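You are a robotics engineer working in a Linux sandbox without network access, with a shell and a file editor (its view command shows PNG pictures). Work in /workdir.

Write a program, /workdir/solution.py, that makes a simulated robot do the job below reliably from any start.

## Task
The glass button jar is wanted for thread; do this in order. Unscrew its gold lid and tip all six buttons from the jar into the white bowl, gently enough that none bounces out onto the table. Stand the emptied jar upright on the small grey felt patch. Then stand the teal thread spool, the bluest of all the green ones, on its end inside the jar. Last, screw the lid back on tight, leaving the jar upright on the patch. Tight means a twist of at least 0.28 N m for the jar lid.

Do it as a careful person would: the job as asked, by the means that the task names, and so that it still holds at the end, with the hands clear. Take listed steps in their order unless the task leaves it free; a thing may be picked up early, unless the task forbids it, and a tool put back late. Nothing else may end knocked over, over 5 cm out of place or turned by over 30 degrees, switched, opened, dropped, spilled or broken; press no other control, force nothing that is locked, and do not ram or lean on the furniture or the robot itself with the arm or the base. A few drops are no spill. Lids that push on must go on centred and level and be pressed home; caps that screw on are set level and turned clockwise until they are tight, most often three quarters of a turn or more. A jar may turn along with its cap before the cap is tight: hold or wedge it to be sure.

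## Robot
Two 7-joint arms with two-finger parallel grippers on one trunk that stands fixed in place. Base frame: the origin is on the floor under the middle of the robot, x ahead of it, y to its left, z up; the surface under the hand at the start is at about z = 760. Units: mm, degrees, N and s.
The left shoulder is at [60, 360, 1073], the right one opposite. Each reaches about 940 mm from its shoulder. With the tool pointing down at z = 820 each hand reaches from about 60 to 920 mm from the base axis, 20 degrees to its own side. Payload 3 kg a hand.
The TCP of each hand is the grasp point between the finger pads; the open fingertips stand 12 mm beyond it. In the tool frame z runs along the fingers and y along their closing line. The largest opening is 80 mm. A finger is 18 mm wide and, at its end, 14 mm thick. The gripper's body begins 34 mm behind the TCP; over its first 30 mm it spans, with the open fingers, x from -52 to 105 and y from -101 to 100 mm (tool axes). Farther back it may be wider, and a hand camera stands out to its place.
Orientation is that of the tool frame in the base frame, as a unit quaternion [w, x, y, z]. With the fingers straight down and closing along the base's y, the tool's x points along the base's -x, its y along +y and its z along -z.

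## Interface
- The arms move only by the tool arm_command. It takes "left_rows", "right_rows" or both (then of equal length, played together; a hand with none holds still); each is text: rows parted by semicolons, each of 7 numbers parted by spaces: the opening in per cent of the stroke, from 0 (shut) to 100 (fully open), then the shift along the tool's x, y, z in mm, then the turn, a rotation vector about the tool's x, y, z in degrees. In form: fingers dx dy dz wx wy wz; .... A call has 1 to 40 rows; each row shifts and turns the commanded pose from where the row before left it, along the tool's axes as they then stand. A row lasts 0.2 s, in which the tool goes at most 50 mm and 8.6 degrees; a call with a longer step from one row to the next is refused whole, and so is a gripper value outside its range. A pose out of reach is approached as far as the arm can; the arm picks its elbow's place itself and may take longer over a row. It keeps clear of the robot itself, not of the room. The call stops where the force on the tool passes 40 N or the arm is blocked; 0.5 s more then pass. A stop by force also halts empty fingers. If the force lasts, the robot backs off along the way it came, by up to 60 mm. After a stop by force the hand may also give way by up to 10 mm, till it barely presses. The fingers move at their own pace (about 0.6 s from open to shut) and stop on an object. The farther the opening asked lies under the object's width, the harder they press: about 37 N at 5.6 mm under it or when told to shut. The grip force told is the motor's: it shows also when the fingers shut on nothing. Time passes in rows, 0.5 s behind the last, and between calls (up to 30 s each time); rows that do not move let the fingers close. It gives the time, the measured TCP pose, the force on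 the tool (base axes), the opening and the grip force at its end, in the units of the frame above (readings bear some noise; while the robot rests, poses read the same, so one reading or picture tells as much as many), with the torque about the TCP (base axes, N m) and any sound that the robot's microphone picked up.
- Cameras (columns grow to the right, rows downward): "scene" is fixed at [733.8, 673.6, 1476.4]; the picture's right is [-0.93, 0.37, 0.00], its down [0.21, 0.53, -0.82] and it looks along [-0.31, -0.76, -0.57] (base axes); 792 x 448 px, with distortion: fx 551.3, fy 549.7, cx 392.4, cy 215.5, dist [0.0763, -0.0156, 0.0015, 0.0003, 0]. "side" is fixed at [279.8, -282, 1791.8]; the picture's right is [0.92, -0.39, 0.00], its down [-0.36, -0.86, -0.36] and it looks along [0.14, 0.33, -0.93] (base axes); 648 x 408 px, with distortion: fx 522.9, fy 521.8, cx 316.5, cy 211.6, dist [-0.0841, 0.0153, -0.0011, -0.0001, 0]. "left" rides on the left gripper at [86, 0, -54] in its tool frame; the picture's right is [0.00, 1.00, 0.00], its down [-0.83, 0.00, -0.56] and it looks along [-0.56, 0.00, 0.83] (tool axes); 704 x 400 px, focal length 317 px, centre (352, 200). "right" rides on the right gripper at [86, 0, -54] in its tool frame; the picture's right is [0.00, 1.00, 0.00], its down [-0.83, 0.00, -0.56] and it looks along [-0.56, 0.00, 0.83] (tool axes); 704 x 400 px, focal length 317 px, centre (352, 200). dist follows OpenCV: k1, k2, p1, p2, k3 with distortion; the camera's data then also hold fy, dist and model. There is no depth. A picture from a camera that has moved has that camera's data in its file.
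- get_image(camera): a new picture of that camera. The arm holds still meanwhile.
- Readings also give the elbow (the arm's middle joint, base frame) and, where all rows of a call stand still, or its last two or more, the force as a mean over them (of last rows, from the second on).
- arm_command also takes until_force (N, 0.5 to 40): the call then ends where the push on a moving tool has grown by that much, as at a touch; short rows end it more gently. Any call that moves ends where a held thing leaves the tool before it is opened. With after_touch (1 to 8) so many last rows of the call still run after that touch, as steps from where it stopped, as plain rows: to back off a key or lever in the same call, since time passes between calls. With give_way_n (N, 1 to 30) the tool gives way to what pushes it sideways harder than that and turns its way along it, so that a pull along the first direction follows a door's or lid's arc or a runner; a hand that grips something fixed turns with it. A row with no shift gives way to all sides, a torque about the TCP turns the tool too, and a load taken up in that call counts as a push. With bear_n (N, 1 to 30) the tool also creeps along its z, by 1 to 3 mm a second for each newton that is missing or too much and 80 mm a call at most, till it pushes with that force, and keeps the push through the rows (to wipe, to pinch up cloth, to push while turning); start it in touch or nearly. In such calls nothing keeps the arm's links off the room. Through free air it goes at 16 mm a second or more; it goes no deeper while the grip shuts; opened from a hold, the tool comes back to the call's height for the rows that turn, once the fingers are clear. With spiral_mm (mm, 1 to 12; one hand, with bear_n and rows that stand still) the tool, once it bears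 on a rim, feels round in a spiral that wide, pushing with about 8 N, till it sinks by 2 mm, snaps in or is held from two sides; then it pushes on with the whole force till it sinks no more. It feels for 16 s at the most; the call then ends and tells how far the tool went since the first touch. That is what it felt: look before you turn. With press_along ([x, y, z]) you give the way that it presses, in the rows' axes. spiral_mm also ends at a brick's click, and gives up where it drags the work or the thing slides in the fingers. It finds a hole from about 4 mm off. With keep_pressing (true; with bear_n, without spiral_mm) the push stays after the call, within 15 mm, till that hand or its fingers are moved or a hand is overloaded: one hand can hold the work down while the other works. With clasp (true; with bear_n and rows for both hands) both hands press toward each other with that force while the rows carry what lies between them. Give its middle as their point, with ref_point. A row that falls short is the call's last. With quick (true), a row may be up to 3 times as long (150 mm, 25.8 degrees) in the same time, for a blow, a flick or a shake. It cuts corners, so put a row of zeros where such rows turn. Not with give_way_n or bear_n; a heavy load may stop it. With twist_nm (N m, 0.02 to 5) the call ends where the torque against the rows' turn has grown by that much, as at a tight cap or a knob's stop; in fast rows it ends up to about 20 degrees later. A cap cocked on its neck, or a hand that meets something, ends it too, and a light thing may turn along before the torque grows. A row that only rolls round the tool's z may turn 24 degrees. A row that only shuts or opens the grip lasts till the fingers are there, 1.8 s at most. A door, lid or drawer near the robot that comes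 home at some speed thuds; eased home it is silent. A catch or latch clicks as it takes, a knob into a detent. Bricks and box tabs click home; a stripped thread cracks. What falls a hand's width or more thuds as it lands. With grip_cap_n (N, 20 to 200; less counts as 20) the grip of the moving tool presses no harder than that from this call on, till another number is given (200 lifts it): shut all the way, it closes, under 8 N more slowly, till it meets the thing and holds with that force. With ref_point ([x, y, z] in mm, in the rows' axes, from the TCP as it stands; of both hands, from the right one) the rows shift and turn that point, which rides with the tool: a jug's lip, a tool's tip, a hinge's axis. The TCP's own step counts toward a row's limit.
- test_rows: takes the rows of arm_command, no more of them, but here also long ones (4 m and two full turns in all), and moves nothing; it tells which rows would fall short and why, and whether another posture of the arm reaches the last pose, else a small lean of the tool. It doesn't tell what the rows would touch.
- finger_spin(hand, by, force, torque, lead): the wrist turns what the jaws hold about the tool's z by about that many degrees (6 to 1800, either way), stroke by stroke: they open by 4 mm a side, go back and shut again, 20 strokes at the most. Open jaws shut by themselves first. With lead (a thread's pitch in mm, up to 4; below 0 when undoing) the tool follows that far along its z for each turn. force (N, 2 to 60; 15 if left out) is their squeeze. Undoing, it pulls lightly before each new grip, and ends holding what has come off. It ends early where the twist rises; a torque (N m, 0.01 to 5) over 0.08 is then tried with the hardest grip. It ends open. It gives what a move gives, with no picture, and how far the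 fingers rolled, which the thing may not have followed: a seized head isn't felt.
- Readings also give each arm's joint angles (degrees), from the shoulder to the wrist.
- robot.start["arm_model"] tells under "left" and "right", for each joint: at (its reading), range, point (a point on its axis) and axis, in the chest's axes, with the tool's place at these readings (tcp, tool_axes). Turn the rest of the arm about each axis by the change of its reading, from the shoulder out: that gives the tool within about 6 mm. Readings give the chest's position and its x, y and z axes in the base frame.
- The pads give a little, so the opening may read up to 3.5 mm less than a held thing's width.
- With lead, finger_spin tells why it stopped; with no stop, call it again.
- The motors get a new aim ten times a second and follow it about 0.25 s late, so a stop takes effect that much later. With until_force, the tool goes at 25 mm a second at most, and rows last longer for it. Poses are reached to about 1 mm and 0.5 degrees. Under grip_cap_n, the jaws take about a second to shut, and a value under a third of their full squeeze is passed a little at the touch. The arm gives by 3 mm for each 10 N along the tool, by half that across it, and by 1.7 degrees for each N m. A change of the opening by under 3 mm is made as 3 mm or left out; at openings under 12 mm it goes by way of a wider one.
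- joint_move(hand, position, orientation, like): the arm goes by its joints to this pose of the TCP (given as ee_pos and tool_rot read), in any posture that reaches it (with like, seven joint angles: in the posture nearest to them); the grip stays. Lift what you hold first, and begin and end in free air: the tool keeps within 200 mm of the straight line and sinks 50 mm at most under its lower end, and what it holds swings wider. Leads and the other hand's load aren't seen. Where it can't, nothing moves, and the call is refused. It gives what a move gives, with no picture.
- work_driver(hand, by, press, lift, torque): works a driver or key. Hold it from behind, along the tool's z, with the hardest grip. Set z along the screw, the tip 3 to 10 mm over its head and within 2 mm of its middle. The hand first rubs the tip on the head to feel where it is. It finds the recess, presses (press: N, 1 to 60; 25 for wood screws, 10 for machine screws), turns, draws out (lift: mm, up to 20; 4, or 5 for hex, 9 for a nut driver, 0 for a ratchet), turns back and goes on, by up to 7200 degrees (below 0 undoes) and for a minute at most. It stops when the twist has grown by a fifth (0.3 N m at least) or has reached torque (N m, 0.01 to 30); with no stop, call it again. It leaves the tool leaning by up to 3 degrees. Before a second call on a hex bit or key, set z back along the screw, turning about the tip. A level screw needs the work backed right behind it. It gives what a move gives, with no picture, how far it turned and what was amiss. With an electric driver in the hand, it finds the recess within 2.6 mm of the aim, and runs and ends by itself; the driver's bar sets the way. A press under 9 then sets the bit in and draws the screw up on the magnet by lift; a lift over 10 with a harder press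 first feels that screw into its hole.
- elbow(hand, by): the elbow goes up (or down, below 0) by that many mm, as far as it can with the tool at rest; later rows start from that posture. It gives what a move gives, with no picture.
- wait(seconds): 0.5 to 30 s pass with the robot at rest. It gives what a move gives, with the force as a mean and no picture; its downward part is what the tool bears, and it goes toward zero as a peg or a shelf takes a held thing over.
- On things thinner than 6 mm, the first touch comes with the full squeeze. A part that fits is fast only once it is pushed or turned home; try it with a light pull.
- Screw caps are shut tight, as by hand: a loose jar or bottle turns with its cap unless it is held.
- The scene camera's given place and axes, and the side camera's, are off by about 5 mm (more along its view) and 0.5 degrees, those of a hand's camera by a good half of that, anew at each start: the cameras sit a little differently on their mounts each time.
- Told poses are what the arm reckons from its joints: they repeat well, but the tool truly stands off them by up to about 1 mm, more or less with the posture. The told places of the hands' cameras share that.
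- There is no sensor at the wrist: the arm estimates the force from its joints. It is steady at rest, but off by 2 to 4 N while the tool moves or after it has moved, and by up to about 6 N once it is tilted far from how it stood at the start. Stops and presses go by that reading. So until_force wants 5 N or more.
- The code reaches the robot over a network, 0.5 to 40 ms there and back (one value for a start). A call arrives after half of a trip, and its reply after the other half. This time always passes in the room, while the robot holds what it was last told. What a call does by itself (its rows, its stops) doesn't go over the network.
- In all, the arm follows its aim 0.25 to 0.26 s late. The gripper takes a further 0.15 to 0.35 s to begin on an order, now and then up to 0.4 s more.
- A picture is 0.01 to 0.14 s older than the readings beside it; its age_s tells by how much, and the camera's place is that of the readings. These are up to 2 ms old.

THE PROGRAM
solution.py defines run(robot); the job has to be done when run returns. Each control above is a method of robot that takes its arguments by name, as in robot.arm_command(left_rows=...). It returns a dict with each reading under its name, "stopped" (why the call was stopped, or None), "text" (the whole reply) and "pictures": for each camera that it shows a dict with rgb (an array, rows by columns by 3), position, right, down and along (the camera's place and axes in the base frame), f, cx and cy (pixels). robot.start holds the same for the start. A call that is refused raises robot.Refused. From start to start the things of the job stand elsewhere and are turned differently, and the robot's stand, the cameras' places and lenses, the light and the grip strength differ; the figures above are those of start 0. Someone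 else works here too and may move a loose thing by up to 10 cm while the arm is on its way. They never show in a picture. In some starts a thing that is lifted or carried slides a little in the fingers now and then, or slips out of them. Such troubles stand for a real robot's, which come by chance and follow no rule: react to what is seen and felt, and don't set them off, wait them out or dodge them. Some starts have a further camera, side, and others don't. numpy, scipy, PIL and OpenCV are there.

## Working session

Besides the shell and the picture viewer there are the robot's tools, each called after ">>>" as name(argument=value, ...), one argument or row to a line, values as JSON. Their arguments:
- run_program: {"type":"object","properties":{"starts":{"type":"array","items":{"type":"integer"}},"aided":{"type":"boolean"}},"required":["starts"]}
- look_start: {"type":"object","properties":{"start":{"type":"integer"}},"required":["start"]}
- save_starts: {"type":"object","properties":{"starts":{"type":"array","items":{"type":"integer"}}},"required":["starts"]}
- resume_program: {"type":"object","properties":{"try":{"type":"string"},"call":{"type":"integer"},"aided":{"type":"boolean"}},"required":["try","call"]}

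Start 0 reads:
t: 0.0
left_ee_pos: [490.8, 222.0, 1104.4]
left_tool_rot: [0.0, 0.0, 1.0, 0.0]
left_force: [0.0, 0.0, 0.0]
left_moment: [0.0, 0.0, 0.0]
left_opening: 79.9
left_grip_force: 0.0
left_joint angles: [9.9, -18.0, 7.2, 132.9, 2.5, 65.1, 15.7]
left_elbow: [39.0, 353.2, 1399.1]
right_ee_pos: [558.8, -190.3, 1107.0]
right_tool_rot: [0.001, 0.0, 1.0, 0.0]
right_force: [0.0, 0.0, 0.0]
right_moment: [0.0, 0.0, 0.0]
right_opening: 79.9
right_grip_force: 0.1
right_joint angles: [13.4, -5.1, 5.2, 119.1, 0.5, 65.9, 18.5]
right_elbow: [110.9, -340.2, 1394.9]
chest position: [0.1, -0.0, 1073.0]
chest axes: [[1.0, -0.0002, 0.0], [0.0002, 1.0, 0.0], [0.0, 0.0, 1.0]]
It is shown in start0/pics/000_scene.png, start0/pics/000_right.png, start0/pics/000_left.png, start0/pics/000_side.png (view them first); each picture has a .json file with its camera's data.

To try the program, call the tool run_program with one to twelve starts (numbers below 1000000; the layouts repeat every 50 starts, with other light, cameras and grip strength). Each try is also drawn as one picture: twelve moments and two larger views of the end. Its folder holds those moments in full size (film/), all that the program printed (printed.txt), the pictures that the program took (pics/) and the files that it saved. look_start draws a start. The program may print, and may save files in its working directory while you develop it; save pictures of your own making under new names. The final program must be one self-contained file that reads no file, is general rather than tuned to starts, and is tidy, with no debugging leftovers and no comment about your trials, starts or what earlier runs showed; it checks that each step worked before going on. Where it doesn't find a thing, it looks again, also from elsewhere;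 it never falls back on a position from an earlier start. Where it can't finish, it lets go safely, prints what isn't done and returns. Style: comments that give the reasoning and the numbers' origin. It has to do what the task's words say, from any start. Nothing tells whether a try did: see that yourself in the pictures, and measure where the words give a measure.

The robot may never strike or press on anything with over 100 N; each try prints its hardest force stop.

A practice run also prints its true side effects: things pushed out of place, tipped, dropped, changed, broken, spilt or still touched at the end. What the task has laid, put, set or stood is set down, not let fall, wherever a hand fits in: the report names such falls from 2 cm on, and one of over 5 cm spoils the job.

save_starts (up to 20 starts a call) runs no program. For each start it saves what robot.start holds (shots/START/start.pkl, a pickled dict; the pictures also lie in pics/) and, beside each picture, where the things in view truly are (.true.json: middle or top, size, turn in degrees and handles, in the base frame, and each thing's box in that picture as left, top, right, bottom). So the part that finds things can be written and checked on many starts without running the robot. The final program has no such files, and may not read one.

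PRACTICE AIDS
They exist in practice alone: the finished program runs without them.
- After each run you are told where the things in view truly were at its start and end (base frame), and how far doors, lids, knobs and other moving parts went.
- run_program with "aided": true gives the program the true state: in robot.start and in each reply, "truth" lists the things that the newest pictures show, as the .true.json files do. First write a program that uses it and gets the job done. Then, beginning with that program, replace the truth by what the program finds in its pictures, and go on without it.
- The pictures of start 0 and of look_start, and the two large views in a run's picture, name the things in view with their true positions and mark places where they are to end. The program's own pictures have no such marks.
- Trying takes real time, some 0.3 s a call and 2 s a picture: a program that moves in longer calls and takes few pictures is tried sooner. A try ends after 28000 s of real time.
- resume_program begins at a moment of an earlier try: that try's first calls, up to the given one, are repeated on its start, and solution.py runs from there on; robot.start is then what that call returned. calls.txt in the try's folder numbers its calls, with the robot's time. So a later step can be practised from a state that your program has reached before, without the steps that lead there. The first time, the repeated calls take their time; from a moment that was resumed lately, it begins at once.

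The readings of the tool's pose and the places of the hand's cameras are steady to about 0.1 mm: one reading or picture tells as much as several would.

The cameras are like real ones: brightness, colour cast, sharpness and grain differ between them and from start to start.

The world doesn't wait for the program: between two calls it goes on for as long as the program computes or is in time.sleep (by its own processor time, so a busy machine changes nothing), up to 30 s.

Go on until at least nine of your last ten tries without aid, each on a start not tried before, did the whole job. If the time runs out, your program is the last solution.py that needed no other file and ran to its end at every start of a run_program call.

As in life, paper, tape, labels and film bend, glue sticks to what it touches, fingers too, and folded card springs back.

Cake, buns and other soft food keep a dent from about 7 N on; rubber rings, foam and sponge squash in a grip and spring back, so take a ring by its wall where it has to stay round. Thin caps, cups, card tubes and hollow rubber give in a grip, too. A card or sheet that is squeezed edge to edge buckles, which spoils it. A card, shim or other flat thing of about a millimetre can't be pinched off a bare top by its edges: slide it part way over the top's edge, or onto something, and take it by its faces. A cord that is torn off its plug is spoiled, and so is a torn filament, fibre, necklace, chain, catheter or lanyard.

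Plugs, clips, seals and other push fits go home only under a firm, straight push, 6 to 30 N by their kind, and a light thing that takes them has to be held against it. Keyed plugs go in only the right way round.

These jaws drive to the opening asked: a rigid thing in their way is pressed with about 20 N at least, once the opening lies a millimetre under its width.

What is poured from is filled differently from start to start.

```bash
cd /workdir; ls -laR . | head -50; cat start0/pics/*.json; nproc; free -g; python3 -c "import numpy, scipy, cv2, PIL; print(numpy.__version__, scipy.__version__, cv2.__version__, PIL.__version__)"; python3 --version
```

```text
.:
total 16
drwxr-xr-x  4 agent agent 4096 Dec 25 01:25 .
drwxr-xr-x 22 root  root  4096 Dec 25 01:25 ..
drwxr-xr-x  2 agent agent 4096 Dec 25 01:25 pics
drwxr-xr-x  3 agent agent 4096 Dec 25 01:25 start0

./pics:
total 8
drwxr-xr-x 2 agent agent 4096 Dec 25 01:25 .
drwxr-xr-x 4 agent agent 4096 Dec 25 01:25 ..

./start0:
total 12
drwxr-xr-x 3 agent agent 4096 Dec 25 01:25 .
drwxr-xr-x 4 agent agent 4096 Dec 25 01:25 ..
drwxr-xr-x 2 agent agent 4096 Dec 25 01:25 pics

./start0/pics:
total 1796
drwxr-xr-x 2 agent agent   4096 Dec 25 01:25 .
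drwxr-xr-x 3 agent agent   4096 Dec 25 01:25 ..
-rw-r--r-- 1 agent agent    194 Jan  1  1970 000_left.json
-rw-r--r-- 1 agent agent 394871 Jan  1  1970 000_left.png
-rw-r--r-- 1 agent agent    196 Jan  1  1970 000_right.json
-rw-r--r-- 1 agent agent 412593 Jan  1  1970 000_right.png
-rw-r--r-- 1 agent agent    273 Jan  1  1970 000_scene.json
-rw-r--r-- 1 agent agent 555352 Jan  1  1970 000_scene.png
-rw-r--r-- 1 agent agent    276 Jan  1  1970 000_side.json
-rw-r--r-- 1 agent agent 444931 Jan  1  1970 000_side.png
{"position": [404.8, 223.4, 1158.3], "right": [0.001, 1.0, -0.0011], "down": [0.8276, -0.0003, 0.5613], "along": [0.5613, -0.0015, -0.8276], "f": 317.1, "cx": 352.0, "cy": 200.0, "age_s": 0.094}{"position": [472.4, -189.0, 1161.2], "right": [0.0015, 1.0, -0.0005], "down": [0.8266, -0.0009, 0.5628], "along": [0.5628, -0.0013, -0.8266], "f": 317.1, "cx": 352.0, "cy": 200.0, "age_s": 0.103}{"position": [733.8, 673.6, 1476.4], "right": [-0.9273, 0.3743, 0.0], "down": [0.213, 0.5278, -0.8223], "along": [-0.3077, -0.7625, -0.5691], "f": 551.3, "cx": 392.4, "cy": 215.5, "fy": 549.7, "dist": [0.0763, -0.0156, 0.0015, 0.0003, 0], "model": "radial", "age_s": 0.082}{"position": [279.8, -282.0, 1791.8], "right": [0.9209, -0.3898, 0.0], "down": [-0.3632, -0.8581, -0.363], "along": [0.1415, 0.3343, -0.9318], "f": 522.9, "cx": 316.5, "cy": 211.6, "fy": 521.8, "dist": [-0.0841, 0.0153, -0.0011, -0.0001, 0], "model": "radial", "age_s": 0.086}2
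               total        used        free      shared  buff/cache   available
Mem:               3           0           3           0           0           3
Swap:              0           0           0
2.3.5 1.16.1 4.12.0 12.3.0
Python 3.13.15
```

View /workdir/start0/pics/000_scene.png

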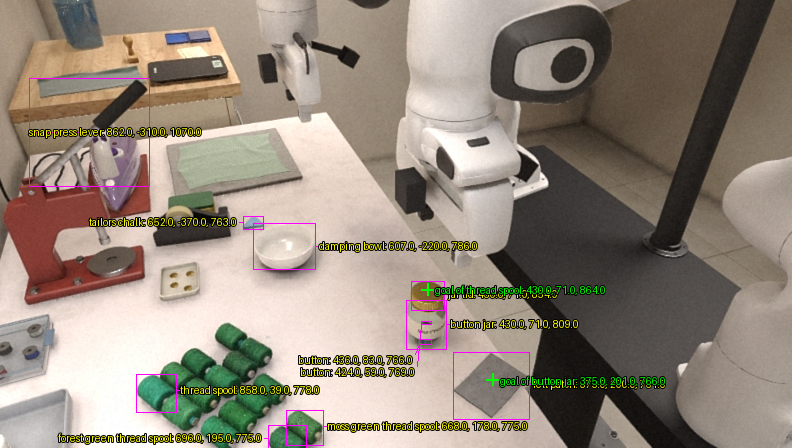

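View /workdir/start0/pics/000_right.png

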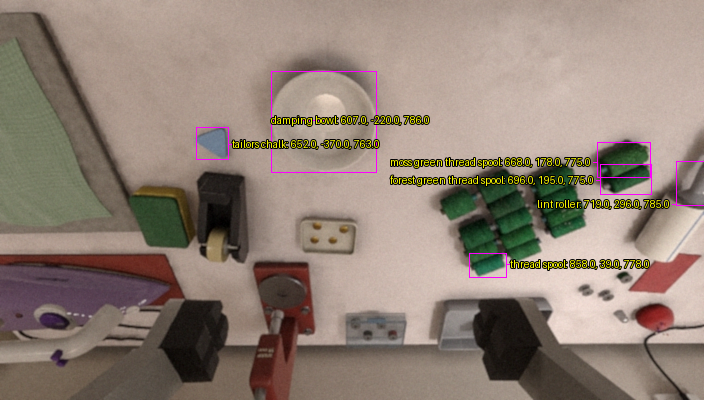

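View /workdir/start0/pics/000_left.png

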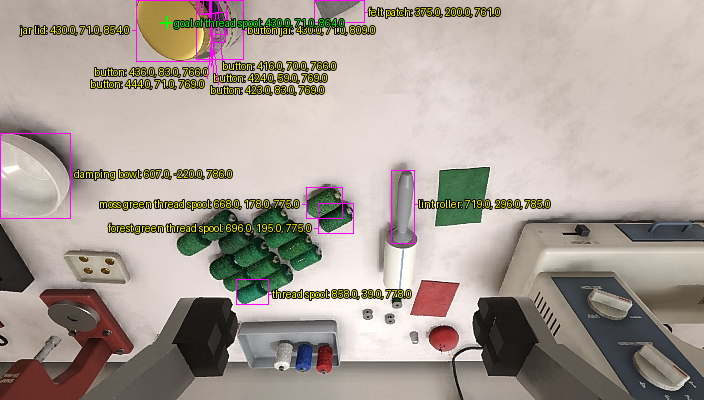

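View /workdir/start0/pics/000_side.png

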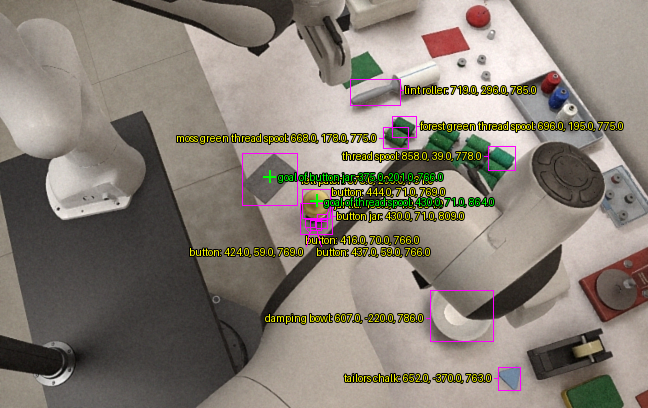

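>>> save_starts(
  starts=[0,1,2,3,4,5,6,7,8,9,10,11,12,13,14,15,16,17,18,19],
)

```text
shots/0: start.pkl, pics/000_scene.true.json, pics/000_right.true.json, pics/000_left.true.json, pics/000_side.true.json
shots/1: start.pkl, pics/000_scene.true.json, pics/000_right.true.json, pics/000_left.true.json, pics/000_side.true.json
shots/2: start.pkl, pics/000_scene.true.json, pics/000_right.true.json, pics/000_left.true.json, pics/000_side.true.json
shots/3: start.pkl, pics/000_scene.true.json, pics/000_right.true.json, pics/000_left.true.json, pics/000_side.true.json
shots/4: start.pkl, pics/000_scene.true.json, pics/000_right.true.json, pics/000_left.true.json, pics/000_side.true.json
shots/5: start.pkl, pics/000_scene.true.json, pics/000_right.true.json, pics/000_left.true.json, pics/000_side.true.json
shots/6: start.pkl, pics/000_scene.true.json, pics/000_right.true.json, pics/000_left.true.json, pics/000_side.true.json
shots/7: start.pkl, pics/000_scene.true.json, pics/000_right.true.json, pics/000_left.true.json, pics/000_side.true.json
shots/8: start.pkl, pics/000_scene.true.json, pics/000_right.true.json, pics/000_left.true.json, pics/000_side.true.json
shots/9: start.pkl, pics/000_scene.true.json, pics/000_right.true.json, pics/000_left.true.json, pics/000_side.true.json
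shots/10: start.pkl, pics/000_scene.true.json, pics/000_right.true.json, pics/000_left.true.json, pics/000_side.true.json
shots/11: start.pkl, pics/000_scene.true.json, pics/000_right.true.json, pics/000_left.true.json, pics/000_side.true.json
shots/12: start.pkl, pics/000_scene.true.json, pics/000_right.true.json, pics/000_left.true.json, pics/000_side.true.json
shots/13: start.pkl, pics/000_scene.true.json, pics/000_right.true.json, pics/000_left.true.json, pics/000_side.true.json
shots/14: start.pkl, pics/000_scene.true.json, pics/000_right.true.json, pics/000_left.true.json, pics/000_side.true.json
shots/15: start.pkl, pics/000_scene.true.json, pics/000_right.true.json, pics/000_left.true.json, pics/000_side.true.json
shots/16: start.pkl, pics/000_scene.true.json, pics/000_right.true.json, pics/000_left.true.json, pics/000_side.true.json
shots/17: start.pkl, pics/000_scene.true.json, pics/000_right.true.json, pics/000_left.true.json, pics/000_side.true.json
shots/18: start.pkl, pics/000_scene.true.json, pics/000_right.true.json, pics/000_left.true.json, pics/000_side.true.json
shots/19: start.pkl, pics/000_scene.true.json, pics/000_right.true.json, pics/000_left.true.json, pics/000_side.true.json
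```

```bash
cd /workdir; ls -R shots/0; cat shots/0/pics/000_scene.true.json; echo; cat shots/0/pics/000_left.true.json; python3 -c "
import pickle
d=pickle.load(open('shots/0/start.pkl','rb'))
for k,v in d.items():
    if k=='pictures':
        for c,p in v.items(): print(c,{a:(b if a!='rgb' else b.shape) for a,b in p.items()})
    else: print(k,':',v)
"
```

```text
shots/0:
pics
start.pkl

shots/0/pics:
000_left.json
000_left.png
000_left.true.json
000_right.json
000_right.png
000_right.true.json
000_scene.json
000_scene.png
000_scene.true.json
000_side.json
000_side.png
000_side.true.json
{"time_s": 0.0, "things": [{"name": "button jar", "centre": [430.0, 71.0, 809.0], "size": [64.0, 64.0, 98.0], "yaw": -178.0, "tilt": 0, "foot_top_z": [760.0, 858.0], "box": [406, 300, 446, 349]}, {"name": "damping bowl", "centre": [607.0, -220.0, 786.0], "size": [120.0, 117.0, 51.0], "yaw": -13.0, "tilt": 0, "foot_top_z": [760.0, 811.0], "box": [253, 223, 315, 269]}, {"name": "button", "centre": [416.0, 70.0, 766.0], "size": [22.0, 21.0, 4.0], "yaw": -178.0, "tilt": 0, "foot_top_z": [764.0, 768.0]}, {"name": "button", "centre": [437.0, 59.0, 766.0], "size": [22.0, 21.0, 4.0], "yaw": -138.0, "tilt": 0, "foot_top_z": [764.0, 768.0]}, {"name": "button", "centre": [436.0, 83.0, 766.0], "size": [22.0, 21.0, 4.0], "yaw": -98.0, "tilt": 0, "foot_top_z": [764.0, 768.0], "box": [419, 339, 431, 344]}, {"name": "button", "centre": [424.0, 59.0, 769.0], "size": [22.0, 21.0, 4.0], "yaw": -58.0, "tilt": 0, "foot_top_z": [768.0, 771.0], "box": [421, 321, 431, 324]}, {"name": "button", "centre": [444.0, 71.0, 769.0], "size": [22.0, 21.0, 4.0], "yaw": -18.0, "tilt": 0, "foot_top_z": [768.0, 771.0]}, {"name": "button", "centre": [423.0, 83.0, 769.0], "size": [22.0, 21.0, 4.0], "yaw": 22.0, "tilt": 0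, "foot_top_z": [768.0, 771.0]}, {"name": "felt patch", "centre": [375.0, 200.0, 761.0], "size": [73.0, 103.0, 3.0], "yaw": -65.0, "tilt": 0, "foot_top_z": [760.0, 763.0], "box": [453, 352, 529, 419]}, {"name": "thread spool", "centre": [858.0, 39.0, 778.0], "size": [35.0, 35.0, 56.0], "yaw": 31.0, "tilt": 90, "foot_top_z": [760.0, 795.0], "box": [136, 374, 176, 412]}, {"name": "jar lid", "centre": [430.0, 71.0, 854.0], "size": [54.0, 54.0, 15.0], "yaw": -178.0, "tilt": 0, "foot_top_z": [846.0, 861.0], "box": [411, 281, 444, 310]}, {"name": "snap press lever", "centre": [862.0, -310.0, 1070.0], "handles": [[830.0, -310.0, 1094.0]], "moves": "turns", "axis": [0.0, -1.0, 0.0], "pivot": [995.0, -310.0, 970.0], "now": -0.0, "shut_open": [0.0, 32.0], "box": [29, 78, 149, 186]}, {"name": "moss green thread spool", "centre": [668.0, 178.0, 775.0], "size": [31.0, 31.0, 58.0], "yaw": 34.0, "tilt": 90, "foot_top_z": [760.0, 791.0], "box": [286, 410, 323, 445]}, {"name": "lint roller", "centre": [719.0, 296.0, 785.0], "size": [214.0, 32.0, 32.0], "yaw": 1.0, "tilt": 0, "foot_top_z": [769.0, 801.0], "handles": [[662.0, 295.0, 785.0]]}, {"name": "forest green thread spool", "centre": [696.0, 195.0, 775.0], "size": [31.0, 31.0, 58.0], "yaw": 33.0, "tilt": 90, "foot_top_z": [760.0, 791.0], "box": [268, 425, 306, 450]}, {"name": "tailors chalk", "centre": [652.0, -370.0, 763.0], "size": [43.0, 40.0, 7.0], "yaw": -70.0, "tilt": 0, "foot_top_z": [760.0, 767.0], "box": [243, 216, 263, 229]}]}
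{"time_s": 0.0, "things": [{"name": "button jar", "centre": [430.0, 71.0, 809.0], "size": [64.0, 64.0, 98.0], "yaw": -178.0, "tilt": 0, "foot_top_z": [760.0, 858.0], "box": [196, 0, 243, 59]}, {"name": "damping bowl", "centre": [607.0, -220.0, 786.0], "size": [120.0, 117.0, 51.0], "yaw": -13.0, "tilt": 0, "foot_top_z": [760.0, 811.0], "box": [0, 133, 70, 218]}, {"name": "button", "centre": [416.0, 70.0, 766.0], "size": [22.0, 21.0, 4.0], "yaw": -178.0, "tilt": 0, "foot_top_z": [764.0, 768.0], "box": [203, 0, 218, 13]}, {"name": "button", "centre": [437.0, 59.0, 766.0], "size": [22.0, 21.0, 4.0], "yaw": -138.0, "tilt": 0, "foot_top_z": [764.0, 768.0]}, {"name": "button", "centre": [436.0, 83.0, 766.0], "size": [22.0, 21.0, 4.0], "yaw": -98.0, "tilt": 0, "foot_top_z": [764.0, 768.0], "box": [215, 12, 227, 34]}, {"name": "button", "centre": [424.0, 59.0, 769.0], "size": [22.0, 21.0, 4.0], "yaw": -58.0, "tilt": 0, "foot_top_z": [768.0, 771.0], "box": [199, 0, 209, 14]}, {"name": "button", "centre": [444.0, 71.0, 769.0], "size": [22.0, 21.0, 4.0], "yaw": -18.0, "tilt": 0, "foot_top_z": [768.0, 771.0], "box": [211, 20, 225, 42]}, {"name": "button", "centre": [423.0, 83.0, 769.0], "size": [22.0, 21.0, 4.0], "yaw": 22.0, "tilt": 0, "foot_top_z": [768.0, 771.0], "box": [210, 0, 226, 20]}, {"name": "felt patch", "centre": [375.0, 200.0, 761.0], "size": [73.0, 103.0, 3.0], "yaw": -65.0, "tilt": 0, "foot_top_z": [760.0, 763.0], "box": [314, 0, 364, 22]}, {"name": "thread spool", "centre": [858.0, 39.0, 778.0], "size": [35.0, 35.0, 56.0], "yaw": 31.0, "tilt": 90, "foot_top_z": [760.0, 795.0], "box": [236, 279, 268, 304]}, {"name": "jar lid", "centre": [430.0, 71.0, 854.0], "size": [54.0, 54.0, 15.0], "yaw": -178.0, "tilt": 0, "foot_top_z": [846.0, 861.0], "box": [136, 0, 211, 61]}, {"name":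 "snap press lever", "centre": [862.0, -310.0, 1070.0], "handles": [[830.0, -310.0, 1094.0]], "moves": "turns", "axis": [0.0, -1.0, 0.0], "pivot": [995.0, -310.0, 970.0], "now": -0.0, "shut_open": [0.0, 32.0]}, {"name": "moss green thread spool", "centre": [668.0, 178.0, 775.0], "size": [31.0, 31.0, 58.0], "yaw": 34.0, "tilt": 90, "foot_top_z": [760.0, 791.0], "box": [306, 187, 342, 218]}, {"name": "lint roller", "centre": [719.0, 296.0, 785.0], "size": [214.0, 32.0, 32.0], "yaw": 1.0, "tilt": 0, "foot_top_z": [769.0, 801.0], "handles": [[662.0, 295.0, 785.0]], "box": [391, 170, 414, 243]}, {"name": "forest green thread spool", "centre": [696.0, 195.0, 775.0], "size": [31.0, 31.0, 58.0], "yaw": 33.0, "tilt": 90, "foot_top_z": [760.0, 791.0], "box": [318, 203, 353, 233]}, {"name": "tailors chalk", "centre": [652.0, -370.0, 763.0], "size": [43.0, 40.0, 7.0], "yaw": -70.0, "tilt": 0, "foot_top_z": [760.0, 767.0]}]}stopped : None
text : t: 0.0
left_ee_pos: [490.8, 222.0, 1104.4]
left_tool_rot: [0.0, 0.0, 1.0, 0.0]
left_force: [0.0, 0.0, 0.0]
left_moment: [0.0, 0.0, 0.0]
left_opening: 79.9
left_grip_force: 0.0
left_joint angles: [9.9, -18.0, 7.2, 132.9, 2.5, 65.1, 15.7]
left_elbow: [39.0, 353.2, 1399.1]
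right_ee_pos: [558.8, -190.3, 1107.0]
right_tool_rot: [0.001, 0.0, 1.0, 0.0]
right_force: [0.0, 0.0, 0.0]
right_moment: [0.0, 0.0, 0.0]
right_opening: 79.9
right_grip_force: 0.1
right_joint angles: [13.4, -5.1, 5.2, 119.1, 0.5, 65.9, 18.5]
right_elbow: [110.9, -340.2, 1394.9]
chest position: [0.1, -0.0, 1073.0]
chest axes: [[1.0, -0.0002, 0.0], [0.0002, 1.0, 0.0], [0.0, 0.0, 1.0]]
t : 0.0
left_ee_pos : [490.8, 222.0, 1104.4]
left_tool_rot : [0.0, 0.0, 1.0, 0.0]
left_force : [0.0, 0.0, 0.0]
left_moment : [0.0, 0.0, 0.0]
left_opening : 79.9
left_grip_force : 0.0
left_joint angles : [9.9, -18.0, 7.2, 132.9, 2.5, 65.1, 15.7]
left_elbow : [39.0, 353.2, 1399.1]
right_ee_pos : [558.8, -190.3, 1107.0]
right_tool_rot : [0.001, 0.0, 1.0, 0.0]
right_force : [0.0, 0.0, 0.0]
right_moment : [0.0, 0.0, 0.0]
right_opening : 79.9
right_grip_force : 0.1
right_joint angles : [13.4, -5.1, 5.2, 119.1, 0.5, 65.9, 18.5]
right_elbow : [110.9, -340.2, 1394.9]
chest position : [0.1, -0.0, 1073.0]
chest axes : [[1.0, -0.0002, 0.0], [0.0002, 1.0, 0.0], [0.0, 0.0, 1.0]]
scene {'position': array([ 733.8,  673.6, 1476.4]), 'right': array([-0.9273,  0.3743,  0.    ]), 'down': array([ 0.213 ,  0.5278, -0.8223]), 'along': array([-0.3077, -0.7625, -0.5691]), 'f': 551.3, 'cx': 392.4, 'cy': 215.5, 'fy': 549.7, 'dist': array([ 0.0763, -0.0156,  0.0015,  0.0003,  0.    ]), 'model': 'radial', 'age_s': 0.082, 'rgb': (448, 792, 3)}
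right {'position': array([ 472.4, -189. , 1161.2]), 'right': array([ 1.5e-03,  1.0e+00, -5.0e-04]), 'down': array([ 0.8266, -0.0009,  0.5628]), 'along': array([ 0.5628, -0.0013, -0.8266]), 'f': 317.1, 'cx': 352.0, 'cy': 200.0, 'age_s': 0.103, 'rgb': (400, 704, 3)}
left {'position': array([ 404.8,  223.4, 1158.3]), 'right': array([ 0.001 ,  1.    , -0.0011]), 'down': array([ 8.276e-01, -3.000e-04,  5.613e-01]), 'along': array([ 0.5613, -0.0015, -0.8276]), 'f': 317.1, 'cx': 352.0, 'cy': 200.0, 'age_s': 0.094, 'rgb': (400, 704, 3)}
side {'position': array([ 279.8, -282. , 1791.8]), 'right': array([ 0.9209, -0.3898,  0.    ]), 'down': array([-0.3632, -0.8581, -0.363 ]), 'along': array([ 0.1415,  0.3343, -0.9318]), 'f': 522.9, 'cx': 316.5, 'cy': 211.6, 'fy': 521.8, 'dist': array([-0.0841,  0.0153, -0.0011, -0.0001,  0.    ]), 'model': 'radial', 'age_s': 0.086, 'rgb': (408, 648, 3)}
arm_model : {'left': {'at': [9.89, -18.02, 7.21, 132.87, 2.5, 65.07, 15.72], 'range': [[-164.0, 164.0], [-99.0, 99.0], [-164.0, 164.0], [6.0, 174.0], [-164.0, 164.0], [-33.0, 179.0], [-209.0, 119.0]], 'point': [[60.0, 360.0, 0.0], [60.0, 360.0, 0.0], [-36.3, 376.8, 300.5], [38.6, 353.2, 325.8], [406.2, 246.1, 238.5], [406.2, 246.1, 238.5], [490.9, 222.2, 131.4]], 'axis': [[0.0, 0.0, -1.0], [0.1718, 0.9851, 0.0], [0.3047, -0.0531, -0.951], [0.2881, 0.9568, 0.0388], [-0.8727, 0.2456, 0.4221], [0.2706, 0.9627, -0.0006], [0.0008, 0.0004, 1.0]], 'slides': [False, False, False, False, False, False, False], 'tcp': [490.8, 222.2, 31.4], 'tool_axes': [[-1.0, -0.0003, 0.0008], [-0.0003, 1.0, -0.0004], [-0.0008, -0.0004, -1.0]]}, 'right': {'at': [13.44, -5.07, 5.22, 119.07, 0.5, 65.92, 18.46], 'range': [[-164.0, 164.0], [-99.0, 99.0], [-164.0, 164.0], [6.0, 174.0], [-164.0, 164.0], [-33.0, 179.0], [-209.0, 119.0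]], 'point': [[60.0, -360.0, 0.0], [60.0, -360.0, 0.0], [32.9, -366.5, 314.8], [110.7, -340.2, 322.0], [475.1, -218.0, 241.1], [475.1, -218.0, 241.1], [558.7, -190.1, 134.1]], 'axis': [[0.0, 0.0, 1.0], [-0.2324, 0.9726, 0.0], [-0.0859, -0.0205, 0.9961], [-0.3196, 0.9475, -0.008], [0.8665, 0.2888, -0.4071], [-0.3162, 0.9487, -0.0001], [0.001, 0.0002, -1.0]], 'slides': [False, False, False, False, False, False, False], 'tcp': [558.8, -190.1, 34.1], 'tool_axes': [[-1.0, 0.0004, -0.001], [0.0004, 1.0, 0.0002], [0.001, 0.0002, -1.0]]}}
```

>>> save_starts(
  starts=[20,21,22,23,24,25,26,27,28,29,30,31,32,33,34,35,36,37,38,39],
)

```text
shots/20: start.pkl, pics/000_scene.true.json, pics/000_right.true.json, pics/000_left.true.json, pics/000_side.true.json
shots/21: start.pkl, pics/000_scene.true.json, pics/000_right.true.json, pics/000_left.true.json, pics/000_side.true.json
shots/22: start.pkl, pics/000_scene.true.json, pics/000_right.true.json, pics/000_left.true.json, pics/000_side.true.json
shots/23: start.pkl, pics/000_scene.true.json, pics/000_right.true.json, pics/000_left.true.json, pics/000_side.true.json
shots/24: start.pkl, pics/000_scene.true.json, pics/000_right.true.json, pics/000_left.true.json, pics/000_side.true.json
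shots/25: start.pkl, pics/000_scene.true.json, pics/000_right.true.json, pics/000_left.true.json, pics/000_side.true.json
shots/26: start.pkl, pics/000_scene.true.json, pics/000_right.true.json, pics/000_left.true.json, pics/000_side.true.json
shots/27: start.pkl, pics/000_scene.true.json, pics/000_right.true.json, pics/000_left.true.json, pics/000_side.true.json
shots/28: start.pkl, pics/000_scene.true.json, pics/000_right.true.json, pics/000_left.true.json, pics/000_side.true.json
shots/29: start.pkl, pics/000_scene.true.json, pics/000_right.true.json, pics/000_left.true.json, pics/000_side.true.json
shots/30: start.pkl, pics/000_scene.true.json, pics/000_right.true.json, pics/000_left.true.json, pics/000_side.true.json
shots/31: start.pkl, pics/000_scene.true.json, pics/000_right.true.json, pics/000_left.true.json, pics/000_side.true.json
shots/32: start.pkl, pics/000_scene.true.json, pics/000_right.true.json, pics/000_left.true.json, pics/000_side.true.json
shots/33: start.pkl, pics/000_scene.true.json, pics/000_right.true.json, pics/000_left.true.json, pics/000_side.true.json
shots/34: start.pkl, pics/000_scene.true.json, pics/000_right.true.json, pics/000_left.true.json, pics/000_side.true.json
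shots/35: start.pkl, pics/000_scene.true.json, pics/000_right.true.json, pics/000_left.true.json, pics/000_side.true.json
shots/36: start.pkl, pics/000_scene.true.json, pics/000_right.true.json, pics/000_left.true.json, pics/000_side.true.json
shots/37: start.pkl, pics/000_scene.true.json, pics/000_right.true.json, pics/000_left.true.json, pics/000_side.true.json
shots/38: start.pkl, pics/000_scene.true.json, pics/000_right.true.json, pics/000_left.true.json, pics/000_side.true.json
shots/39: start.pkl, pics/000_scene.true.json, pics/000_right.true.json, pics/000_left.true.json, pics/000_side.true.json
```

```bash
cd /workdir; mkdir -p dev; cat > dev/summ.py <<'E'
import json,glob,pickle,sys
import numpy as np
def truth(s):
    T={}
    for f in glob.glob(f'/workdir/shots/{s}/pics/*.true.json'):
        for t in json.load(open(f))['things']:
            if t['name']=='button': continue
            T.setdefault(t['name'],t)
    return T
if __name__=='__main__':
  names=set()
  for s in range(40):
    T=truth(s); names|=set(T)
    d=pickle.load(open(f'/workdir/shots/{s}/start.pkl','rb'))
    def f(n):
        t=T.get(n)
        return '-' if t is None else f"{[int(x) for x in t['centre']]} {[int(x) for x in t['size']]} y{t['yaw']:.0f}"
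    print(s,'JAR',f('button jar'),'LID',f('jar lid')[-22:],'BOWL',f('damping bowl'),'\n    FELT',f('felt patch'),'SP',f('thread spool'),T.get('thread spool',{}).get('tilt'), list(d['pictures']), d['left_ee_pos'],d['right_ee_pos'],d['chest position'])
  print(names)
E
python3 dev/summ.py
```

```text
0 JAR [430, 71, 809] [64, 64, 98] y-178 LID 54] [54, 54, 15] y-178 BOWL [607, -220, 786] [120, 117, 51] y-13 
    FELT [375, 200, 761] [73, 103, 3] y-65 SP [858, 39, 778] [35, 35, 56] y31 90 ['scene', 'right', 'left', 'side'] [490.8, 222.0, 1104.4] [558.8, -190.3, 1107.0] [0.1, -0.0, 1073.0]
1 JAR [339, -18, 809] [64, 64, 98] y-24 LID - BOWL [372, -281, 786] [120, 117, 51] y147 
    FELT [336, 448, 761] [73, 103, 3] y133 SP [758, 139, 778] [35, 35, 56] y31 90 ['scene', 'right', 'left', 'side'] [485.6, 302.8, 1201.5] [569.8, -228.3, 1193.5] [0.0, -0.1, 1073.1]
2 JAR [370, -19, 809] [64, 64, 98] y5 LID , 854] [54, 54, 15] y5 BOWL [351, -218, 786] [120, 117, 51] y-48 
    FELT [268, 169, 761] [73, 103, 3] y119 SP [708, 139, 778] [35, 35, 56] y31 90 ['scene', 'right', 'left', 'side'] [580.6, 249.4, 1136.3] [516.0, -183.4, 1106.9] [-0.0, -0.3, 1073.0]
3 JAR [282, -119, 809] [64, 64, 98] y161 LID - BOWL [445, -102, 786] [120, 117, 51] y37 
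    FELT [356, 311, 761] [73, 103, 3] y-160 SP [758, 139, 778] [35, 35, 56] y31 90 ['scene', 'right', 'left', 'side'] [591.0, 210.1, 1134.1] [557.6, -308.2, 1188.2] [0.1, -0.0, 1072.9]
4 JAR [403, 240, 809] [64, 64, 98] y-97 LID 854] [54, 54, 15] y-97 BOWL [387, -303, 786] [120, 117, 51] y130 
    FELT [503, 224, 761] [73, 103, 3] y145 SP [808, 139, 778] [35, 35, 56] y31 90 ['scene', 'right', 'left', 'side'] [472.2, 342.8, 1149.2] [580.9, -6.2, 1159.9] [0.0, 0.1, 1073.0]
5 JAR [519, -11, 809] [64, 64, 98] y168 LID 854] [54, 54, 15] y168 BOWL [385, -235, 786] [120, 117, 51] y14 
    FELT [338, 270, 761] [73, 103, 3] y176 SP [758, 89, 778] [35, 35, 56] y31 90 ['scene', 'right', 'left', 'side'] [487.1, 225.8, 1174.9] [651.6, -196.6, 1156.5] [0.1, 0.1, 1072.8]
6 JAR [335, 39, 809] [64, 64, 98] y37 LID - BOWL [583, -92, 786] [120, 117, 51] y72 
    FELT [452, 230, 761] [73, 103, 3] y-32 SP [758, 189, 778] [35, 35, 56] y31 90 ['scene', 'right', 'left', 'side'] [571.1, 305.6, 1148.9] [669.3, -140.7, 1138.6] [0.0, -0.0, 1073.0]
7 JAR [313, 164, 809] [64, 64, 98] y-114 LID 54] [54, 54, 15] y-114 BOWL [486, -316, 786] [120, 117, 51] y-138 
    FELT [448, 341, 761] [73, 103, 3] y-130 SP [808, 139, 778] [35, 35, 56] y31 90 ['scene', 'right', 'left', 'side'] [438.1, 317.1, 1111.2] [644.5, -51.9, 1148.0] [-0.0, -0.1, 1073.0]
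8 JAR [466, 87, 809] [64, 64, 98] y123 LID - BOWL [372, -220, 786] [120, 117, 51] y168 
    FELT [416, 345, 761] [73, 103, 3] y-1 SP [808, 139, 778] [35, 35, 56] y31 90 ['scene', 'right', 'left', 'side'] [494.5, 372.7, 1103.1] [594.7, -178.1, 1176.3] [-0.2, 0.0, 1073.0]
9 JAR [297, 55, 809] [64, 64, 98] y-135 LID 54] [54, 54, 15] y-135 BOWL [406, -236, 786] [120, 117, 51] y43 
    FELT [377, 398, 761] [73, 103, 3] y-38 SP [758, 89, 778] [35, 35, 56] y31 90 ['scene', 'right', 'left', 'side'] [427.0, 310.9, 1137.9] [496.0, -155.3, 1193.2] [-0.0, 0.0, 1073.1]
10 JAR [267, 134, 809] [64, 64, 98] y86 LID  854] [54, 54, 15] y86 BOWL [401, 80, 786] [120, 117, 51] y-164 
    FELT [376, 470, 761] [73, 103, 3] y-143 SP [758, 189, 778] [35, 35, 56] y31 90 ['scene', 'right', 'left', 'side'] [392.7, 385.7, 1125.6] [525.8, -7.9, 1128.6] [-0.1, -0.0, 1073.0]
11 JAR [206, -6, 809] [64, 64, 98] y170 LID 854] [54, 54, 15] y170 BOWL [327, -196, 786] [120, 117, 51] y15 
    FELT [396, 453, 761] [73, 103, 3] y163 SP [708, 139, 778] [35, 35, 56] y31 90 ['scene', 'right', 'left', 'side'] [466.7, 298.8, 1164.0] [405.7, -61.6, 1096.0] [0.1, -0.1, 1073.1]
12 JAR [512, 75, 809] [64, 64, 98] y0 LID , 854] [54, 54, 15] y0 BOWL [312, -317, 786] [120, 117, 51] y104 
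    FELT [419, 407, 761] [73, 103, 3] y-139 SP [758, 89, 778] [35, 35, 56] y31 90 ['scene', 'right', 'left', 'side'] [494.7, 230.3, 1177.8] [660.1, -177.9, 1138.7] [0.1, -0.0, 1073.0]
13 JAR [473, 200, 809] [64, 64, 98] y2 LID , 854] [54, 54, 15] y2 BOWL [390, -202, 786] [120, 117, 51] y-91 
    FELT [308, 337, 761] [73, 103, 3] y99 SP [758, 189, 778] [35, 35, 56] y31 90 ['scene', 'right', 'left', 'side'] [406.8, 423.4, 1188.2] [406.4, -56.5, 1095.1] [-0.0, -0.2, 1073.1]
14 JAR [544, 23, 809] [64, 64, 98] y-4 LID  854] [54, 54, 15] y-4 BOWL [413, -293, 786] [120, 117, 51] y147 
    FELT [463, 396, 761] [73, 103, 3] y179 SP [758, 139, 778] [35, 35, 56] y31 90 ['scene', 'right', 'left', 'side'] [514.2, 337.1, 1198.6] [669.1, -169.7, 1183.7] [-0.1, -0.1, 1073.0]
15 JAR [338, -183, 809] [64, 64, 98] y40 LID  854] [54, 54, 15] y40 BOWL [467, -358, 786] [120, 117, 51] y-75 
    FELT [483, 88, 761] [73, 103, 3] y163 SP [808, 89, 778] [35, 35, 56] y31 90 ['scene', 'right', 'left', 'side'] [334.4, 36.5, 1169.1] [434.3, -334.0, 1181.8] [0.1, -0.0, 1072.9]
16 JAR [300, 230, 809] [64, 64, 98] y94 LID - BOWL [286, -24, 786] [120, 117, 51] y-3 
    FELT [301, 336, 761] [73, 103, 3] y101 SP [758, 89, 778] [35, 35, 56] y31 90 ['scene', 'right', 'left', 'side'] [365.7, 521.5, 1155.5] [579.0, 12.9, 1188.5] [-0.0, 0.0, 1073.0]
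17 JAR [576, -90, 809] [64, 64, 98] y-10 LID - BOWL [335, -138, 786] [120, 117, 51] y-107 
    FELT [365, 198, 761] [73, 103, 3] y-88 SP [758, 139, 778] [35, 35, 56] y31 90 ['scene', 'right', 'left', 'side'] [587.7, 254.0, 1157.7] [587.4, -313.1, 1201.8] [-0.0, -0.0, 1072.9]
18 JAR [398, -122, 809] [64, 64, 98] y-9 LID - BOWL [500, 4, 786] [120, 117, 51] y176 
    FELT [408, 280, 761] [73, 103, 3] y-125 SP [758, 89, 778] [35, 35, 56] y31 90 ['scene', 'right', 'left', 'side'] [528.4, 194.5, 1168.1] [625.5, -304.6, 1178.6] [-0.0, 0.1, 1073.2]
19 JAR [544, 190, 809] [64, 64, 98] y-11 LID 854] [54, 54, 15] y-11 BOWL [628, -114, 786] [120, 117, 51] y-22 
    FELT [347, 349, 761] [73, 103, 3] y103 SP [808, 139, 778] [35, 35, 56] y31 90 ['scene', 'right', 'left', 'side'] [472.0, 337.6, 1186.9] [636.4, -113.1, 1163.9] [0.0, 0.1, 1073.0]
20 JAR [385, 275, 809] [64, 64, 98] y-82 LID 854] [54, 54, 15] y-82 BOWL [306, -10, 786] [120, 117, 51] y39 
    FELT [357, 172, 761] [73, 103, 3] y-137 SP [758, 139, 778] [35, 35, 56] y31 90 ['scene', 'right', 'left', 'side'] [401.1, 379.9, 1159.5] [524.9, 66.6, 1140.6] [-0.0, 0.0, 1072.9]
21 JAR [313, 31, 809] [64, 64, 98] y43 LID - BOWL [373, -102, 786] [120, 117, 51] y14 
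    FELT [328, 460, 761] [73, 103, 3] y114 SP [758, 139, 778] [35, 35, 56] y31 90 ['scene', 'right', 'left', 'side'] [518.5, 363.4, 1125.5] [595.2, -89.2, 1185.1] [0.0, -0.0, 1073.0]
22 JAR [306, 187, 809] [64, 64, 98] y6 LID - BOWL [492, -317, 786] [120, 117, 51] y75 
    FELT [499, 271, 761] [73, 103, 3] y-151 SP [808, 139, 778] [35, 35, 56] y31 90 ['scene', 'right', 'left', 'side'] [540.0, 416.9, 1184.1] [644.2, -45.6, 1105.2] [-0.0, 0.2, 1073.1]
23 JAR [539, -38, 809] [64, 64, 98] y82 LID  854] [54, 54, 15] y82 BOWL [305, -301, 786] [120, 117, 51] y-179 
    FELT [354, 53, 761] [73, 103, 3] y52 SP [758, 139, 778] [35, 35, 56] y31 90 ['scene', 'right', 'left', 'side'] [529.4, 138.8, 1093.0] [622.3, -255.9, 1153.4] [-0.1, -0.1, 1072.9]
24 JAR [325, 137, 809] [64, 64, 98] y-151 LID - BOWL [356, -237, 786] [120, 117, 51] y76 
    FELT [276, -45, 761] [73, 103, 3] y172 SP [758, 39, 778] [35, 35, 56] y31 90 ['scene', 'right', 'left', 'side'] [537.5, 282.3, 1095.4] [606.9, -198.9, 1187.3] [-0.0, 0.0, 1073.0]
25 JAR [282, -114, 809] [64, 64, 98] y142 LID 854] [54, 54, 15] y142 BOWL [388, -323, 786] [120, 117, 51] y-27 
    FELT [413, 164, 761] [73, 103, 3] y-43 SP [708, 89, 778] [35, 35, 56] y31 90 ['scene', 'right', 'left', 'side'] [526.6, 122.1, 1177.7] [457.5, -258.3, 1169.6] [0.0, 0.0, 1073.0]
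26 JAR [531, 84, 809] [64, 64, 98] y157 LID 854] [54, 54, 15] y157 BOWL [418, -197, 786] [120, 117, 51] y-122 
    FELT [403, 350, 761] [73, 103, 3] y170 SP [808, 139, 778] [35, 35, 56] y31 90 ['scene', 'right', 'left', 'side'] [436.6, 286.8, 1093.6] [587.1, -117.7, 1192.4] [0.0, -0.1, 1073.0]
27 JAR [489, 27, 809] [64, 64, 98] y-142 LID - BOWL [340, -347, 786] [120, 117, 51] y149 
    FELT [326, 133, 761] [73, 103, 3] y19 SP [758, 89, 778] [35, 35, 56] y31 90 ['scene', 'right', 'left', 'side'] [618.9, 315.7, 1178.2] [626.9, -276.0, 1125.1] [-0.1, 0.1, 1072.9]
28 JAR [559, -152, 809] [64, 64, 98] y107 LID 854] [54, 54, 15] y107 BOWL [392, -94, 786] [120, 117, 51] y-55 
    FELT [454, 141, 761] [73, 103, 3] y-156 SP [758, 89, 778] [35, 35, 56] y31 90 ['scene', 'right', 'left', 'side'] [492.2, 160.1, 1112.7] [587.4, -322.3, 1166.6] [0.1, -0.0, 1073.0]
29 JAR [555, -187, 809] [64, 64, 98] y169 LID 854] [54, 54, 15] y169 BOWL [484, 15, 786] [120, 117, 51] y119 
    FELT [447, 200, 761] [73, 103, 3] y47 SP [758, 89, 778] [35, 35, 56] y31 90 ['scene', 'right', 'left', 'side'] [600.7, 199.8, 1144.1] [600.7, -317.1, 1142.1] [0.1, -0.2, 1072.9]
30 JAR [374, 83, 809] [64, 64, 98] y156 LID 854] [54, 54, 15] y156 BOWL [429, -270, 786] [120, 117, 51] y-29 
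    FELT [454, 281, 761] [73, 103, 3] y53 SP [808, 89, 778] [35, 35, 56] y31 90 ['scene', 'right', 'left', 'side'] [531.8, 249.9, 1130.2] [496.6, -150.2, 1147.9] [-0.1, 0.1, 1073.1]
31 JAR [304, 53, 809] [64, 64, 98] y111 LID 854] [54, 54, 15] y111 BOWL [361, -239, 786] [120, 117, 51] y-34 
    FELT [424, 489, 761] [73, 103, 3] y-153 SP [758, 189, 778] [35, 35, 56] y31 90 ['scene', 'right', 'left', 'side'] [440.5, 298.9, 1165.5] [604.0, -159.9, 1170.2] [-0.1, -0.1, 1072.8]
32 JAR [451, -160, 809] [64, 64, 98] y-165 LID - BOWL [323, -105, 786] [120, 117, 51] y-178 
    FELT [278, 319, 761] [73, 103, 3] y74 SP [758, 139, 778] [35, 35, 56] y31 90 ['scene', 'right', 'left', 'side'] [601.5, 191.9, 1104.7] [562.6, -316.9, 1177.1] [0.1, -0.1, 1072.9]
33 JAR [417, 5, 809] [64, 64, 98] y-5 LID - BOWL [325, -238, 786] [120, 117, 51] y-80 
    FELT [308, 248, 761] [73, 103, 3] y77 SP [708, 139, 778] [35, 35, 56] y31 90 ['scene', 'right', 'left', 'side'] [497.2, 243.3, 1108.6] [463.8, -219.2, 1136.6] [-0.0, 0.1, 1073.1]
34 JAR [551, 157, 809] [64, 64, 98] y-143 LID 54] [54, 54, 15] y-143 BOWL [416, -330, 786] [120, 117, 51] y32 
    FELT [395, 227, 761] [73, 103, 3] y117 SP [858, 39, 778] [35, 35, 56] y31 90 ['scene', 'right', 'left', 'side'] [476.0, 254.5, 1158.3] [653.2, -195.3, 1114.4] [0.0, 0.1, 1073.0]
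35 JAR [385, -125, 809] [64, 64, 98] y-80 LID - BOWL [297, -338, 786] [120, 117, 51] y65 
    FELT [297, 117, 761] [73, 103, 3] y96 SP [758, 89, 778] [35, 35, 56] y31 90 ['scene', 'right', 'left', 'side'] [502.5, 117.8, 1124.0] [559.6, -393.4, 1115.4] [0.1, 0.0, 1073.1]
36 JAR [290, 12, 809] [64, 64, 98] y143 LID - BOWL [425, -96, 786] [120, 117, 51] y16 
    FELT [357, 421, 761] [73, 103, 3] y150 SP [758, 139, 778] [35, 35, 56] y31 90 ['scene', 'right', 'left', 'side'] [513.1, 297.3, 1097.8] [540.8, -151.8, 1121.0] [0.1, 0.1, 1073.0]
37 JAR [395, 75, 809] [64, 64, 98] y-160 LID - BOWL [351, -234, 786] [120, 117, 51] y111 
    FELT [397, 208, 761] [73, 103, 3] y45 SP [808, 89, 778] [35, 35, 56] y31 90 ['scene', 'right', 'left', 'side'] [530.5, 343.0, 1106.1] [634.1, -207.6, 1166.6] [0.2, 0.1, 1073.1]
38 JAR [281, 93, 809] [64, 64, 98] y93 LID  854] [54, 54, 15] y93 BOWL [330, -151, 786] [120, 117, 51] y122 
    FELT [274, 296, 761] [73, 103, 3] y118 SP [708, 189, 778] [35, 35, 56] y31 90 ['scene', 'right', 'left', 'side'] [433.4, 353.9, 1107.5] [404.5, -71.2, 1108.9] [-0.1, -0.1, 1073.0]
39 JAR [366, -73, 809] [64, 64, 98] y158 LID 854] [54, 54, 15] y158 BOWL [419, -205, 786] [120, 117, 51] y81 
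    FELT [465, 509, 761] [73, 103, 3] y-47 SP [808, 189, 778] [35, 35, 56] y31 90 ['scene', 'right', 'left', 'side'] [509.4, 272.3, 1145.1] [631.0, -157.0, 1118.9] [0.1, -0.1, 1073.1]
{'snap press lever', 'tape dispenser', 'forest green thread spool', 'speed slider', 'tailors chalk', 'taped jade green thread spool', 'snap tray', 'bobbin winder lever', 'thread spool', 'stitch length dial', 'button jar', 'lint roller', 'leaf green thread spool', 'taped leaf green thread spool', 'taped bottle green thread spool', 'taped forest green thread spool', 'sponge', 'felt patch', 'press ram', 'jar lid', 'damping bowl', 'bobbin winder shaft', 'snap fastener', 'moss green thread spool', 'stitch pattern dial', 'sticky tape roll', 'handwheel'}
```

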